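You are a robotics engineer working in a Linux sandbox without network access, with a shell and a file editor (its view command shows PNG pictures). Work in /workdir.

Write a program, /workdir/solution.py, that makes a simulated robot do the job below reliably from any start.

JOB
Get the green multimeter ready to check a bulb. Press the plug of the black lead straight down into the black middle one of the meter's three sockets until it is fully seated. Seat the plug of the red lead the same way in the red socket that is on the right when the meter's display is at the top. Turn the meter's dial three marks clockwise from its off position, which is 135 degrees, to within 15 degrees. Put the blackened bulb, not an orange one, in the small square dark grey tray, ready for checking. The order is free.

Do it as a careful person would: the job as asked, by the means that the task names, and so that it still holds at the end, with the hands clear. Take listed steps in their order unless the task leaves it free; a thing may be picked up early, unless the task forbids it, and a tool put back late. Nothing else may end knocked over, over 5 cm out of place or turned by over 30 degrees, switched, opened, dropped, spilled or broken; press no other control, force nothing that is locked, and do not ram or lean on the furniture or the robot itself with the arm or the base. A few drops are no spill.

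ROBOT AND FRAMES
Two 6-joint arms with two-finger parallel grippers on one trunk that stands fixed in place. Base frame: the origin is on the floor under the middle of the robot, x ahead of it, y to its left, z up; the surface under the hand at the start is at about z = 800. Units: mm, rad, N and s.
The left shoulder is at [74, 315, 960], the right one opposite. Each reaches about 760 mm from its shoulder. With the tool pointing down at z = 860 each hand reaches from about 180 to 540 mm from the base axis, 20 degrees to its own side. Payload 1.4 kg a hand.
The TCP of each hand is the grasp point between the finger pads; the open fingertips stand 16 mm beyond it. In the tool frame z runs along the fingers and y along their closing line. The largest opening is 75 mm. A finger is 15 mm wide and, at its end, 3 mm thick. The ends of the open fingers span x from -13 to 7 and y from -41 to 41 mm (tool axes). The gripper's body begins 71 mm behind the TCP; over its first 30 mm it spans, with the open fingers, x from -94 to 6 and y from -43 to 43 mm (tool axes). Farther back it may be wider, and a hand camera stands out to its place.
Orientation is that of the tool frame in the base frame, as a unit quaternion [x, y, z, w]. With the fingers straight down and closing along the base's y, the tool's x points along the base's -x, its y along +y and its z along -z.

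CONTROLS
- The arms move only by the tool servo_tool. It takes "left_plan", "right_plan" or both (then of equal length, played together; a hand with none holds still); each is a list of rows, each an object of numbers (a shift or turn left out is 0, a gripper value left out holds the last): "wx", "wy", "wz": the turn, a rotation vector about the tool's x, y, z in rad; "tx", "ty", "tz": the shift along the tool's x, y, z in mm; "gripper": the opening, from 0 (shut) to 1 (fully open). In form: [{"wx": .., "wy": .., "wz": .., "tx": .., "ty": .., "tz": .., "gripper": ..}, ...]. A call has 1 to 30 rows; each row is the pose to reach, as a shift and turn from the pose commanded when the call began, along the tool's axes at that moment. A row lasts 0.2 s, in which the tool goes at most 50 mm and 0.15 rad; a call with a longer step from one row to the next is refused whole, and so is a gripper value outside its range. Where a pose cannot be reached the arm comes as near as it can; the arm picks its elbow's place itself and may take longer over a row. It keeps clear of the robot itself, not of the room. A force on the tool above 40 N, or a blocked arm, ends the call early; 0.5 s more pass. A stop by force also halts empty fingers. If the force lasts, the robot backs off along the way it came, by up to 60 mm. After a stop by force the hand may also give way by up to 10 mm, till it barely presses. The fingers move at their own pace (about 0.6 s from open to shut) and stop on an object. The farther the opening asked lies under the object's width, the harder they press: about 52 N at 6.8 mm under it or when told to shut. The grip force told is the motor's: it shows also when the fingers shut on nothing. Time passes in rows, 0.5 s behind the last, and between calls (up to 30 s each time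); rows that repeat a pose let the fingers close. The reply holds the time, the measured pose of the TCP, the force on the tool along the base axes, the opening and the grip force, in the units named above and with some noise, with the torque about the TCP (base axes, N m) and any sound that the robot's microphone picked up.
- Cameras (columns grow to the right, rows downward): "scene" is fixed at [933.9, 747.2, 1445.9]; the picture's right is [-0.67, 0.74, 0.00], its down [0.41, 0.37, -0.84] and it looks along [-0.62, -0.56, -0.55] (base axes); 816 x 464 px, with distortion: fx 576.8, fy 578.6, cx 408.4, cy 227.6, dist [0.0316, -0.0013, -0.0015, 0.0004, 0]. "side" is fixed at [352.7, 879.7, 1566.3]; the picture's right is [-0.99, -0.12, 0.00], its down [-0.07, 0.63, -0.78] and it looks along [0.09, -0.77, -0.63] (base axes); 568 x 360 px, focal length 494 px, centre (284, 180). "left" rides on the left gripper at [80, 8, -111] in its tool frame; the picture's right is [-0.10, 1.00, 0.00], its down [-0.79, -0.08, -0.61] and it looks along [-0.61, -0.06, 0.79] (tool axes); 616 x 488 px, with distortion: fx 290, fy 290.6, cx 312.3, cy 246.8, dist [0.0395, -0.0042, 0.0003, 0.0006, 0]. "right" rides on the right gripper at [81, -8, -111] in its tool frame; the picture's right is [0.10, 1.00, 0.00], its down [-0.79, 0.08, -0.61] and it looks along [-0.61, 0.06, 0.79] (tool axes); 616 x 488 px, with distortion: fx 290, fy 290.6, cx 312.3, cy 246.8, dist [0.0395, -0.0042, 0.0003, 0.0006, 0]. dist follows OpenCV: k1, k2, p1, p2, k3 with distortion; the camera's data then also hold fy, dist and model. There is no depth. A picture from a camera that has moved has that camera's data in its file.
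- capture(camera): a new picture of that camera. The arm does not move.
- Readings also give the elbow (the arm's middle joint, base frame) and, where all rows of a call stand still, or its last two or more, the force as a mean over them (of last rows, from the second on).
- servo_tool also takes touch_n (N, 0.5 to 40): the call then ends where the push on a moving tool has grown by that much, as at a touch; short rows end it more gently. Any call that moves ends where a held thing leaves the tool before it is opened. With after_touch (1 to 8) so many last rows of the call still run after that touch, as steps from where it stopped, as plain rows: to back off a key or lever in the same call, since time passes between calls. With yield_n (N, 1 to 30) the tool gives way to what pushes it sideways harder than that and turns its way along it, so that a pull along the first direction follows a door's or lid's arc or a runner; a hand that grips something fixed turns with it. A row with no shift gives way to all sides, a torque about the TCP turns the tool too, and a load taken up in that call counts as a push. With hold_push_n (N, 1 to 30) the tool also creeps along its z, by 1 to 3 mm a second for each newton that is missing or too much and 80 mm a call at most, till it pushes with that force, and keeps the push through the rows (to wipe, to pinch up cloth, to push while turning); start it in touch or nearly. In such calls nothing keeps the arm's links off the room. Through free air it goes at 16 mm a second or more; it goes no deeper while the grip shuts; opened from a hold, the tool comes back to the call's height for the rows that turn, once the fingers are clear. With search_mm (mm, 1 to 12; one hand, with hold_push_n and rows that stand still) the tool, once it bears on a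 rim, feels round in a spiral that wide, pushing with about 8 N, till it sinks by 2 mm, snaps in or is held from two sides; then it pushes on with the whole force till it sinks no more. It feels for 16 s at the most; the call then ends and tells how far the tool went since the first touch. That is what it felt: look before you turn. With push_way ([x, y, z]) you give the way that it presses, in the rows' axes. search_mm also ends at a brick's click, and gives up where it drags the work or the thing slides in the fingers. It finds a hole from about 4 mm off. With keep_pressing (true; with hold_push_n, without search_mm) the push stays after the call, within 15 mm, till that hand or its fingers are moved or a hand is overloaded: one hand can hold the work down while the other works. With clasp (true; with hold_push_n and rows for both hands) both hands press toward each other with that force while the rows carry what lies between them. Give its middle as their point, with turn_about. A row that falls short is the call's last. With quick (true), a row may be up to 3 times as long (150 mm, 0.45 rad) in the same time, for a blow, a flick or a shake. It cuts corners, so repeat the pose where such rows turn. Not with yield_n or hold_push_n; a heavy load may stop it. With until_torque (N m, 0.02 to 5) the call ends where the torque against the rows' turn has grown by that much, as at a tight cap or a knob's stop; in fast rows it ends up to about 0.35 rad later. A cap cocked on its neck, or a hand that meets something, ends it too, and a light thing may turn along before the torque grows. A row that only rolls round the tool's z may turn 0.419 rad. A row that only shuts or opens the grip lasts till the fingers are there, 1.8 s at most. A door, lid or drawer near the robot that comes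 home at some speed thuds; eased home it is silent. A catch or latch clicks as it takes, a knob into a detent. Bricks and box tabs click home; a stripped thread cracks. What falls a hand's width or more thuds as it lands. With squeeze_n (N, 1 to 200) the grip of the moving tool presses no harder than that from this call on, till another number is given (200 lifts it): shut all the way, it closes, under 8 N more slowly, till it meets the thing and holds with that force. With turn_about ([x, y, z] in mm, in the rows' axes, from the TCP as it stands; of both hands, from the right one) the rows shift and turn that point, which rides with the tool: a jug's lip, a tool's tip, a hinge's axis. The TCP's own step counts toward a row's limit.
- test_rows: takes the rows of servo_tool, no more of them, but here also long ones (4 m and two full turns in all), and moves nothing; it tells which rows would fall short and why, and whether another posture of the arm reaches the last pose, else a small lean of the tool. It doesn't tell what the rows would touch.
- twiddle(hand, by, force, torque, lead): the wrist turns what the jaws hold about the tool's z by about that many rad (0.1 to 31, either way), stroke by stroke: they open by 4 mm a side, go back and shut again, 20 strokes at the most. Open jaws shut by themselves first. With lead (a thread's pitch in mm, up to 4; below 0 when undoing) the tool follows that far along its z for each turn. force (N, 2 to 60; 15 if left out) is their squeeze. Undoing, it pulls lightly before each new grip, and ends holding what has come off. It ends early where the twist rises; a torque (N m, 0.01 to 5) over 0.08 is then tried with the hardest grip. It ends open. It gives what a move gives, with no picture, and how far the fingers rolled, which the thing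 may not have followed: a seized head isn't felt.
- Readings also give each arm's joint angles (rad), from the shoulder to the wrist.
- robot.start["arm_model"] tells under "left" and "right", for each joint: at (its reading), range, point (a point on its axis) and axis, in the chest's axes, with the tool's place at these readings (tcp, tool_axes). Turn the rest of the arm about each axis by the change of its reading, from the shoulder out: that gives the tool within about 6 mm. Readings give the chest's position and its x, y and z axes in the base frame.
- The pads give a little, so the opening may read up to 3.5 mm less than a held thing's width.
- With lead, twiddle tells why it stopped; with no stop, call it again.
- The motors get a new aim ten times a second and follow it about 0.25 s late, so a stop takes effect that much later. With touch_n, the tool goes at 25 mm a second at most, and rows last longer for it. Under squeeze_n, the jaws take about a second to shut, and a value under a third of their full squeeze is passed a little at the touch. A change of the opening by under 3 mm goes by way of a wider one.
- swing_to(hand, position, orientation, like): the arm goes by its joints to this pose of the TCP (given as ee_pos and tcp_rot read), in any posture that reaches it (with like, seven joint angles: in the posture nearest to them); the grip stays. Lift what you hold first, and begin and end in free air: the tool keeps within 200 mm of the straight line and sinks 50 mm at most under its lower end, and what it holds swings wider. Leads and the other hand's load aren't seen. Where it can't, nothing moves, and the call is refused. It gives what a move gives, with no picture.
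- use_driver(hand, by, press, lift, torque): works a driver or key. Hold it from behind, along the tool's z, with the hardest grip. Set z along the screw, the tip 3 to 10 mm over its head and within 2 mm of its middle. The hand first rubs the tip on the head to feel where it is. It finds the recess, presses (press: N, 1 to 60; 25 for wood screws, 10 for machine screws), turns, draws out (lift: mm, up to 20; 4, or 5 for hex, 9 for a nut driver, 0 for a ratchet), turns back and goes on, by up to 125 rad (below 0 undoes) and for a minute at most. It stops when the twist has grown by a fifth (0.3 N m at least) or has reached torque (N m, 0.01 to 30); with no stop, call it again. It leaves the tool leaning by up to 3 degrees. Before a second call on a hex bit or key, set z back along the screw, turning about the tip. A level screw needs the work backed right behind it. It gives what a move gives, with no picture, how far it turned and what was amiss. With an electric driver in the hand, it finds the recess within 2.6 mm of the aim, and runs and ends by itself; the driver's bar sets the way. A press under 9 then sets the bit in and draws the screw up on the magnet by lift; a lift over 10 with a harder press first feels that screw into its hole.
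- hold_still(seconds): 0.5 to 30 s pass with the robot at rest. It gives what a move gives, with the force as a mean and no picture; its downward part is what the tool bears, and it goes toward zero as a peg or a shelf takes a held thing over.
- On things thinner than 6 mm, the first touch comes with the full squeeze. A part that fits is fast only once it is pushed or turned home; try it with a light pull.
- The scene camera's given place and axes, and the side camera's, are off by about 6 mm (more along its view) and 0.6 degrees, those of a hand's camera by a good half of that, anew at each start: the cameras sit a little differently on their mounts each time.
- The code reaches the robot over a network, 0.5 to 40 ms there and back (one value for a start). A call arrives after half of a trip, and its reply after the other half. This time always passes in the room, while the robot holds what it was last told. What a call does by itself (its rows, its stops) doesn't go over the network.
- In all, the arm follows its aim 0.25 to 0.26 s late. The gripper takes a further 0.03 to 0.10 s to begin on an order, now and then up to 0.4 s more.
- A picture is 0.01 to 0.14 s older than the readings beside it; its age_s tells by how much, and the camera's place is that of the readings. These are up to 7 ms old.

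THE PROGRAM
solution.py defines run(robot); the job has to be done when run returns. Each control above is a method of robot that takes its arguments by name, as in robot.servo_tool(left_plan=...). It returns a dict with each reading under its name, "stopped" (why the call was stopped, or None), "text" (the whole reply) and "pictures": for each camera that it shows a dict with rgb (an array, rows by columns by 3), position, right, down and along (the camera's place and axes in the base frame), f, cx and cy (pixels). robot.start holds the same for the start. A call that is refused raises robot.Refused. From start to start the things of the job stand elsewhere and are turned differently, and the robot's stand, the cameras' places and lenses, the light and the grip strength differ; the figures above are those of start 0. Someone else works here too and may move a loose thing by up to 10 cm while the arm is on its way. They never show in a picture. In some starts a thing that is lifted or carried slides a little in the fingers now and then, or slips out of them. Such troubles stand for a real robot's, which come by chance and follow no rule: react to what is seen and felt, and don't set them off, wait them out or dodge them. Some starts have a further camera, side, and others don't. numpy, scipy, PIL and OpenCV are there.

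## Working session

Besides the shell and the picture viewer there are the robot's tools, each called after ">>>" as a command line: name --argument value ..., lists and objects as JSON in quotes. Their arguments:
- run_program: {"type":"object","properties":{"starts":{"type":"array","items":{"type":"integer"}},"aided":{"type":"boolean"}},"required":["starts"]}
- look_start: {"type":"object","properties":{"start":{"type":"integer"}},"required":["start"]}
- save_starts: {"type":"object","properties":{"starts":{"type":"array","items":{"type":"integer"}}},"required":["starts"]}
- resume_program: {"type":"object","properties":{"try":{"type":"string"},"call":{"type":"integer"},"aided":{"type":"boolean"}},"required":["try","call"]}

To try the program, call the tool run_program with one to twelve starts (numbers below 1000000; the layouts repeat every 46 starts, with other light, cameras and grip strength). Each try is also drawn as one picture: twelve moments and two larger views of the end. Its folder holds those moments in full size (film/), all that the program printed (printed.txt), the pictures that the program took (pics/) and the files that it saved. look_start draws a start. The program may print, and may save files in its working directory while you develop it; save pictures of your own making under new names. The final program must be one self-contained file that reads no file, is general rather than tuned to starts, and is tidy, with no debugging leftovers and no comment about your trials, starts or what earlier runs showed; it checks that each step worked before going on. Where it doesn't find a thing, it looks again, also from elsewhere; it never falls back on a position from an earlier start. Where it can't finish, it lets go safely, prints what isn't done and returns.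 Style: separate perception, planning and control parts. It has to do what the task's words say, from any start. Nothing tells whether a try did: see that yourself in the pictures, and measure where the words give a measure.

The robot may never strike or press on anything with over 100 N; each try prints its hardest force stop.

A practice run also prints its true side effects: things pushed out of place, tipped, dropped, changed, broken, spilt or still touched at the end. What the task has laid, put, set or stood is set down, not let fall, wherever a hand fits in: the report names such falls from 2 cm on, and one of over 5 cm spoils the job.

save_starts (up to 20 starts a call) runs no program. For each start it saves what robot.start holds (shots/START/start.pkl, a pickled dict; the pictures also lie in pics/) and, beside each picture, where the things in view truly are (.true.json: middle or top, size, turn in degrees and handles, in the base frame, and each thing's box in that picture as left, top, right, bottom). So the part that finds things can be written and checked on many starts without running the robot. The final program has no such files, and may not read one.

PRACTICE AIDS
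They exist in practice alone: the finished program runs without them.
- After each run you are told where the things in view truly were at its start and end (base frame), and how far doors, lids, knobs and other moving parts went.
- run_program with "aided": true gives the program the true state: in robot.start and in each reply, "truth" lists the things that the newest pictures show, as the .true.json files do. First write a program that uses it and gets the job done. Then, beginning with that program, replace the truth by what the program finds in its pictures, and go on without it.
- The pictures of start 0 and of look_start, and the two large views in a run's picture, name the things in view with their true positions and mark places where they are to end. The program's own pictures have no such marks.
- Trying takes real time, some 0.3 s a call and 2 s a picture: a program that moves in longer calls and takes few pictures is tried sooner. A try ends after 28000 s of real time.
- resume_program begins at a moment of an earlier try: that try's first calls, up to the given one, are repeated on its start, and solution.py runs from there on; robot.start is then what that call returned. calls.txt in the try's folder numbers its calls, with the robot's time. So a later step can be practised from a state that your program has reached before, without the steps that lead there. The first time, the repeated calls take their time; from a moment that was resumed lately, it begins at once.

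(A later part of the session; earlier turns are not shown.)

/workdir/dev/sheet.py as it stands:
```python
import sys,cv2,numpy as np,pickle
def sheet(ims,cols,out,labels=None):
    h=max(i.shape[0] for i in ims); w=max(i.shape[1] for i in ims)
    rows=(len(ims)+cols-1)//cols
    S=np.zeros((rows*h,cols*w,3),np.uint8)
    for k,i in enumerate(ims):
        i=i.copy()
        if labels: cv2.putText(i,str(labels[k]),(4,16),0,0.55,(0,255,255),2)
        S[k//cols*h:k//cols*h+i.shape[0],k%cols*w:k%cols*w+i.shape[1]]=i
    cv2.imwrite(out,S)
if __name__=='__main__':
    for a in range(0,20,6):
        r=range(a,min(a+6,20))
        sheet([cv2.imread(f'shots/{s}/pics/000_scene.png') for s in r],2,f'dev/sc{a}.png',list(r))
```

>>> resume_program --try "039_start42" --call 147 --aided true

```text
start 42: the program ran to its end; ended at 376 s after 27 calls; force stops 0; side effects: none; picture: runs/042_start42/film.png
truly, at the start (base frame, mm): 
truly, at the end (base frame, mm): 
truly, parts that move: green multimeter dial turns from 0 (shut) to 180 (open) degrees: 0 at the start, 0 to 135 on the way, 135 at the end; green multimeter light button slides from 0 (shut) to 2 (open) mm: -0 at the start, -0 to -0 on the way, -0 at the end; green multimeter max button slides from 0 (shut) to 2 (open) mm: -0 at the start, -0 to -0 on the way, -0 at the end; green multimeter hold button slides from 0 (shut) to 2 (open) mm: -0 at the start, -0 to -0 on the way, -0 at the end; green multimeter rel button slides from 0 (shut) to 2 (open) mm: -0 at the start, -0 to -0 on the way, -0 at the end; left bench drawer slides from 0 (shut) to 320 (open) mm: 0 at the start, 0 to 0 on the way, 0 at the end
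black lead plug [351.0, -42.0, 841.0] 179.0 1
green multimeter [426.0, -31.0, 819.0] -75.0 0
red lead plug [350.0, -78.0, 841.0] -44.0 0
blackened bulb [388.0, -309.0, 815.0] 117.0 81
small tray [374.0, -305.0, 810.0] -38.0 0
red bench probe [618.0, 47.0, 805.0] -175.0 5
black bench probe [609.0, 167.0, 805.0] 170.0 3
```

```bash
cd /workdir/dev; cp final_039.py ../solution.py; cmp ../solution.py ../runs/039_start45/solution.py && echo restored
python - <<'EOF'
import numpy as np
E={36:((515,-31,-99),(442,-44,62),(446,-18,89)),37:((440,86,71),(530,82,92),(522,57,61)),38:((496,41,92),(581,66,93),(567,48,-126)),39:((449,49,80),(538,58,89),(534,34,72)),40:((462,-51,78),(551,-47,79),(546,-71,63)),41:((452,36,-147),(386,96,-142),(418,103,98)),42:((426,-31,-75),(350,-78,-44),(351,-42,179)),43:((389,91,-175),(362,159,16),(390,169,87)),44:((426,38,103),(490,74,-66),(511,56,91)),45:((504,65,-83),(437,33,86),(427,64,179))}
for k,(m,*P) in E.items():
    print(k,[np.round((complex(*p[:2])-8.4*np.exp(1j*np.radians(p[2]-90))-complex(*m[:2]))*np.exp(-1j*np.radians(m[2]))).item() for p in P])
EOF
python - <<'EOF'
import glob,cv2
from sheet import sheet
for out,ns in(('a.png',(38,41)),('b.png',(37,40,45))):
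    ims=[];lab=[]
    for n in ns:
        F=sorted(glob.glob(f'../runs/039_start{n}/pics/*left.png'))[6:]
        for f in F: ims.append(cv2.resize(cv2.imread(f)[110:350,190:410],(106,116),interpolation=cv2.INTER_AREA)); lab.append(f'{n} {f[-12:-9]}')
    sheet(ims,14,out,lab); print(len(ims))
EOF
```

```text
restored
36 [(22-78j), (-1-79j)]
37 [(23-79j), (1-79j)]
38 [(22-77j), (-1-78j)]
39 [(23-78j), (1-78j)]
40 [(22-78j), -78j]
41 [(22-78j), (-0-78j)]
42 [(21-78j), (-1-78j)]
43 [(23-78j), (1-79j)]
44 [(22-79j), -79j]
45 [(22-79j), (-0-78j)]
84
101
```

View /workdir/dev/a.png

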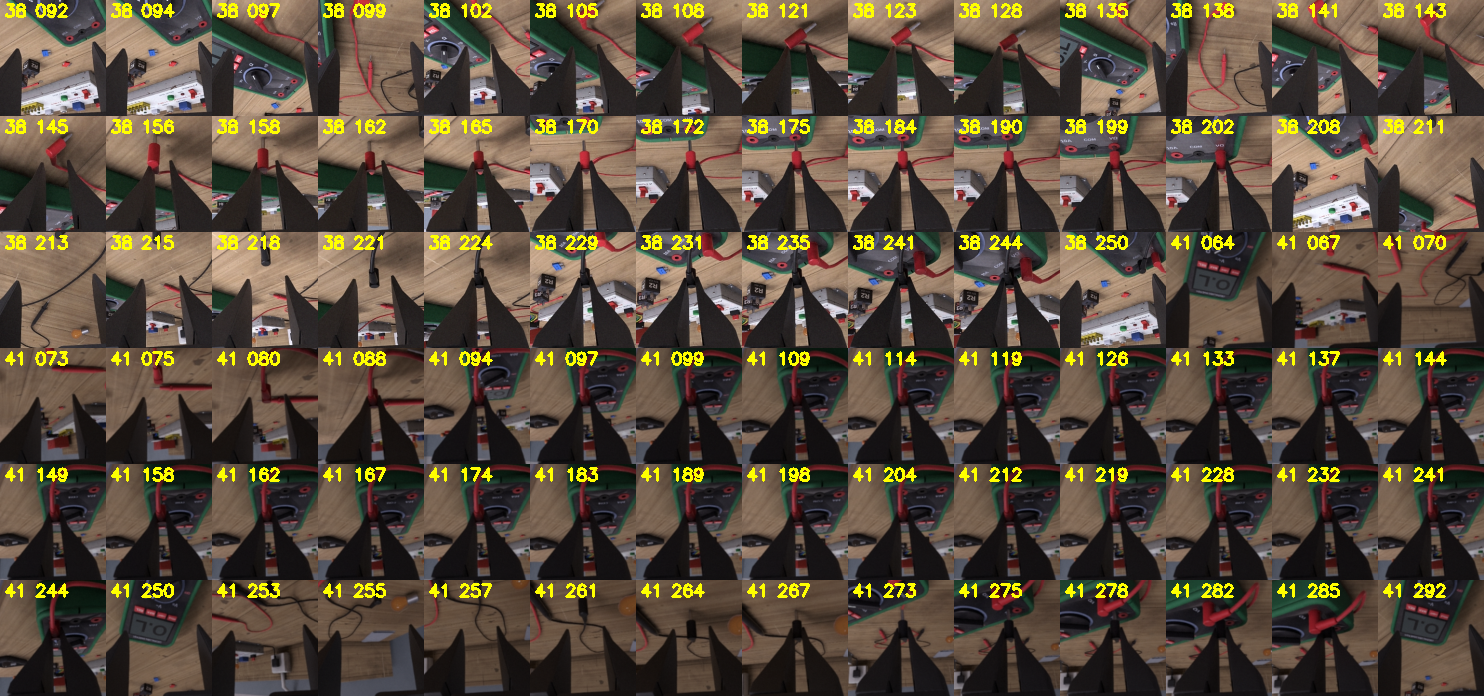

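View /workdir/dev/b.png

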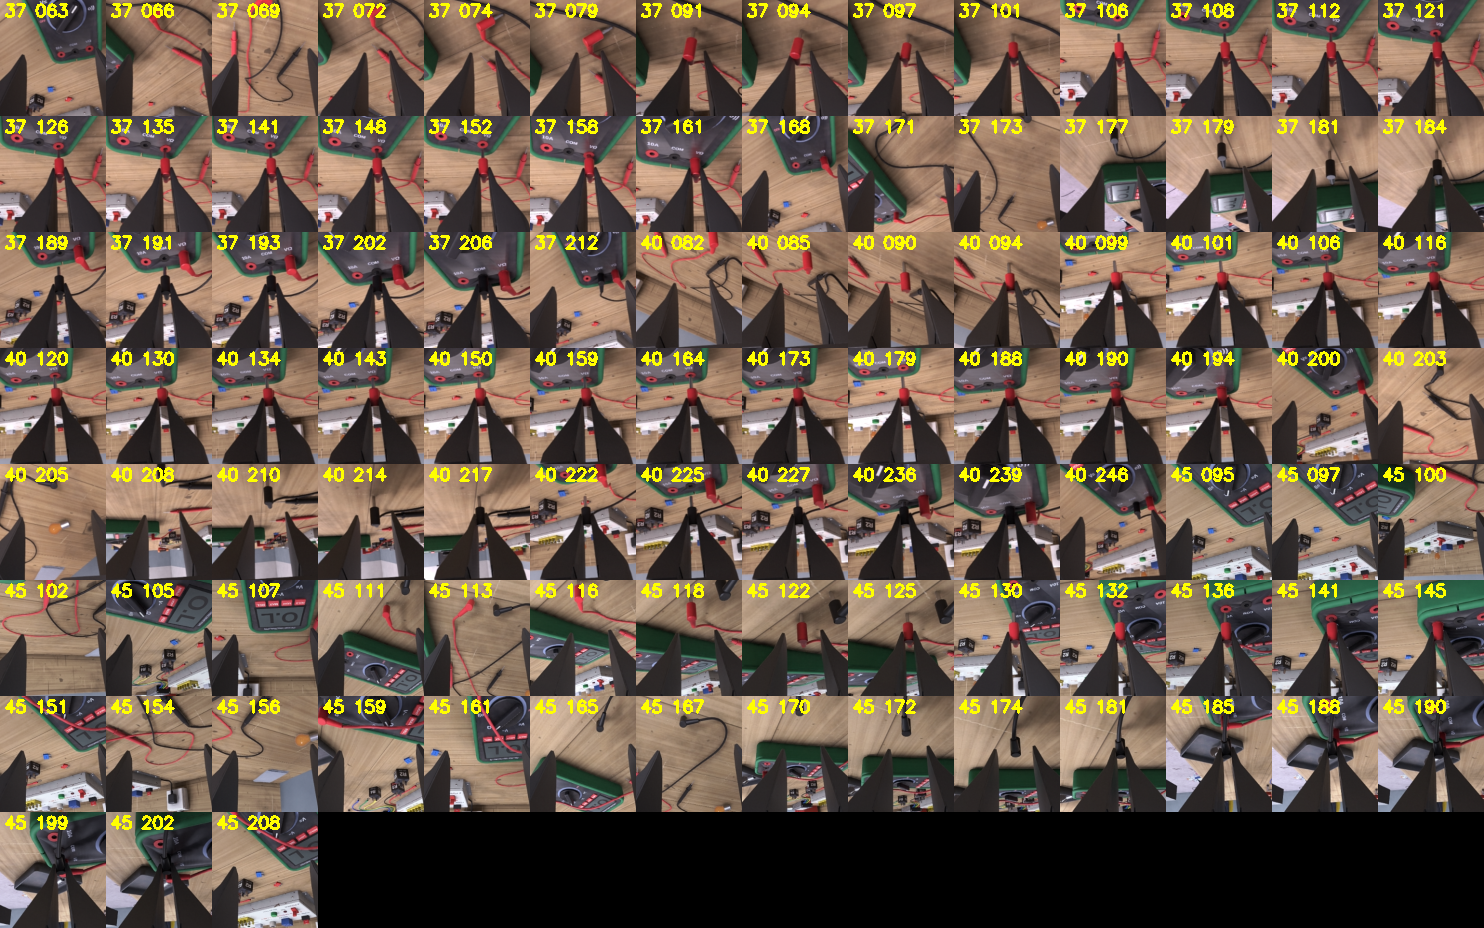

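```bash
cd /workdir/dev; python - <<'EOF'
import glob,cv2
from sheet import sheet
ims=[];lab=[]
for n in (36,39,42,43,44):
    for f in sorted(glob.glob(f'../runs/039_start{n}/pics/*left.png'))[-28:]: ims.append(cv2.resize(cv2.imread(f)[110:350,190:410],(100,108),interpolation=cv2.INTER_AREA)); lab.append(f'{n} {f[-12:-9]}')
sheet(ims,14,'a.png',lab)
EOF
cmp ../solution.py ../runs/039_start36/solution.py && echo "final file unchanged"; tail -5 ../solution.py
```

```text
final file unchanged
                undone[lack] = setback
                with suppress(robot.Refused):
                    job.let_go()
    for lack, setback in undone.items():
        print(f"Not done: {lack} ({setback}).")
```

View /workdir/dev/a.png

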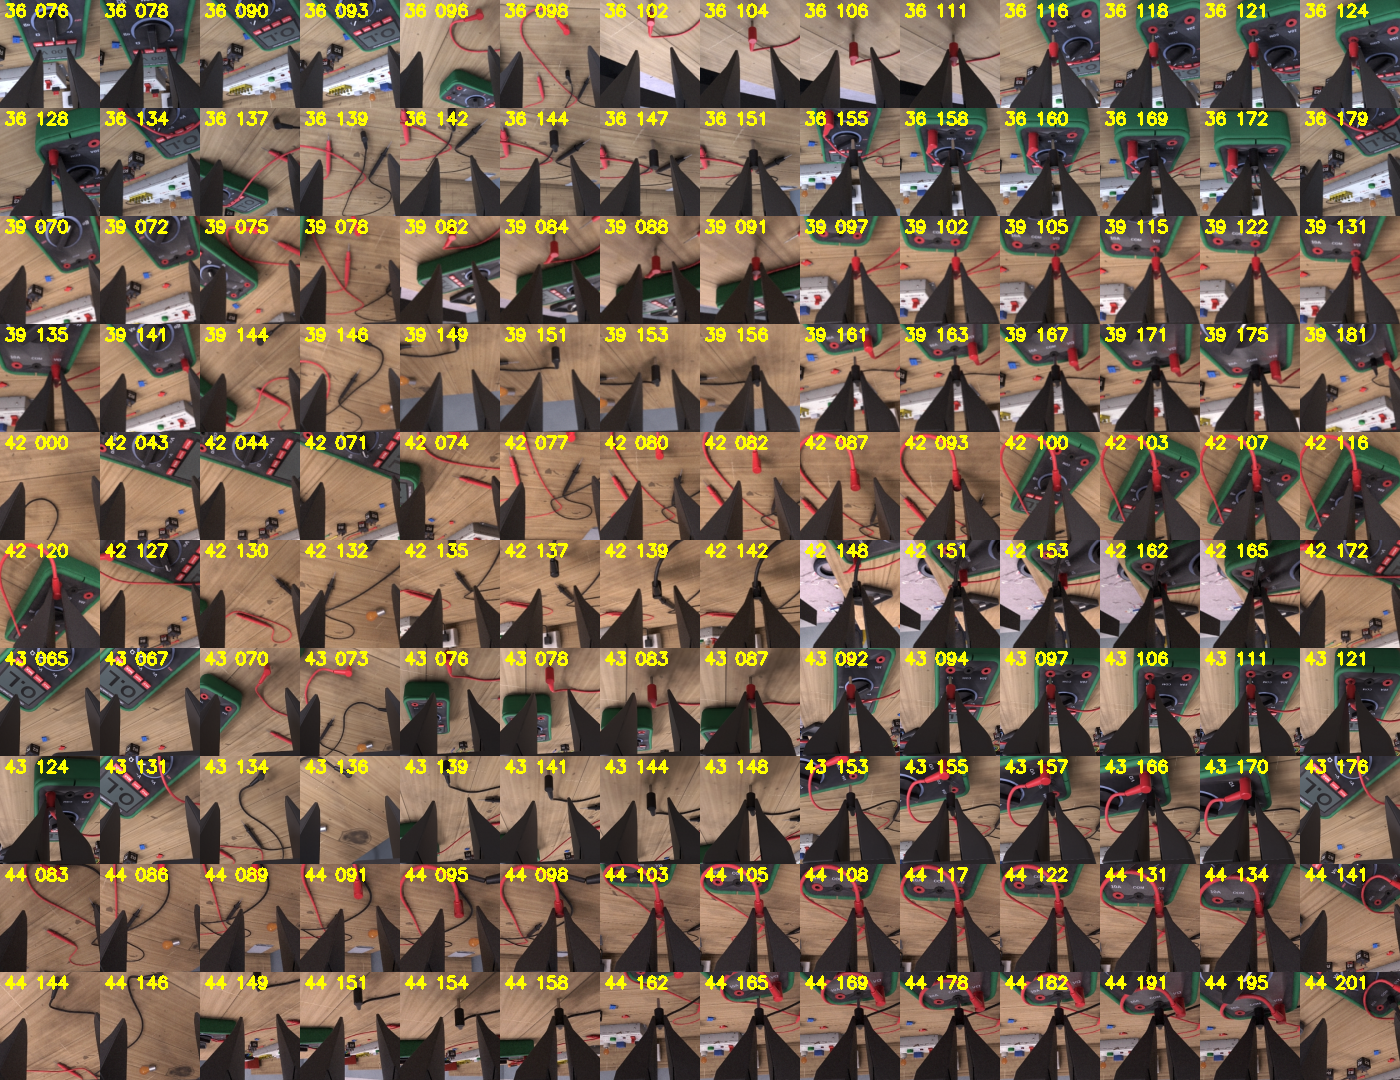

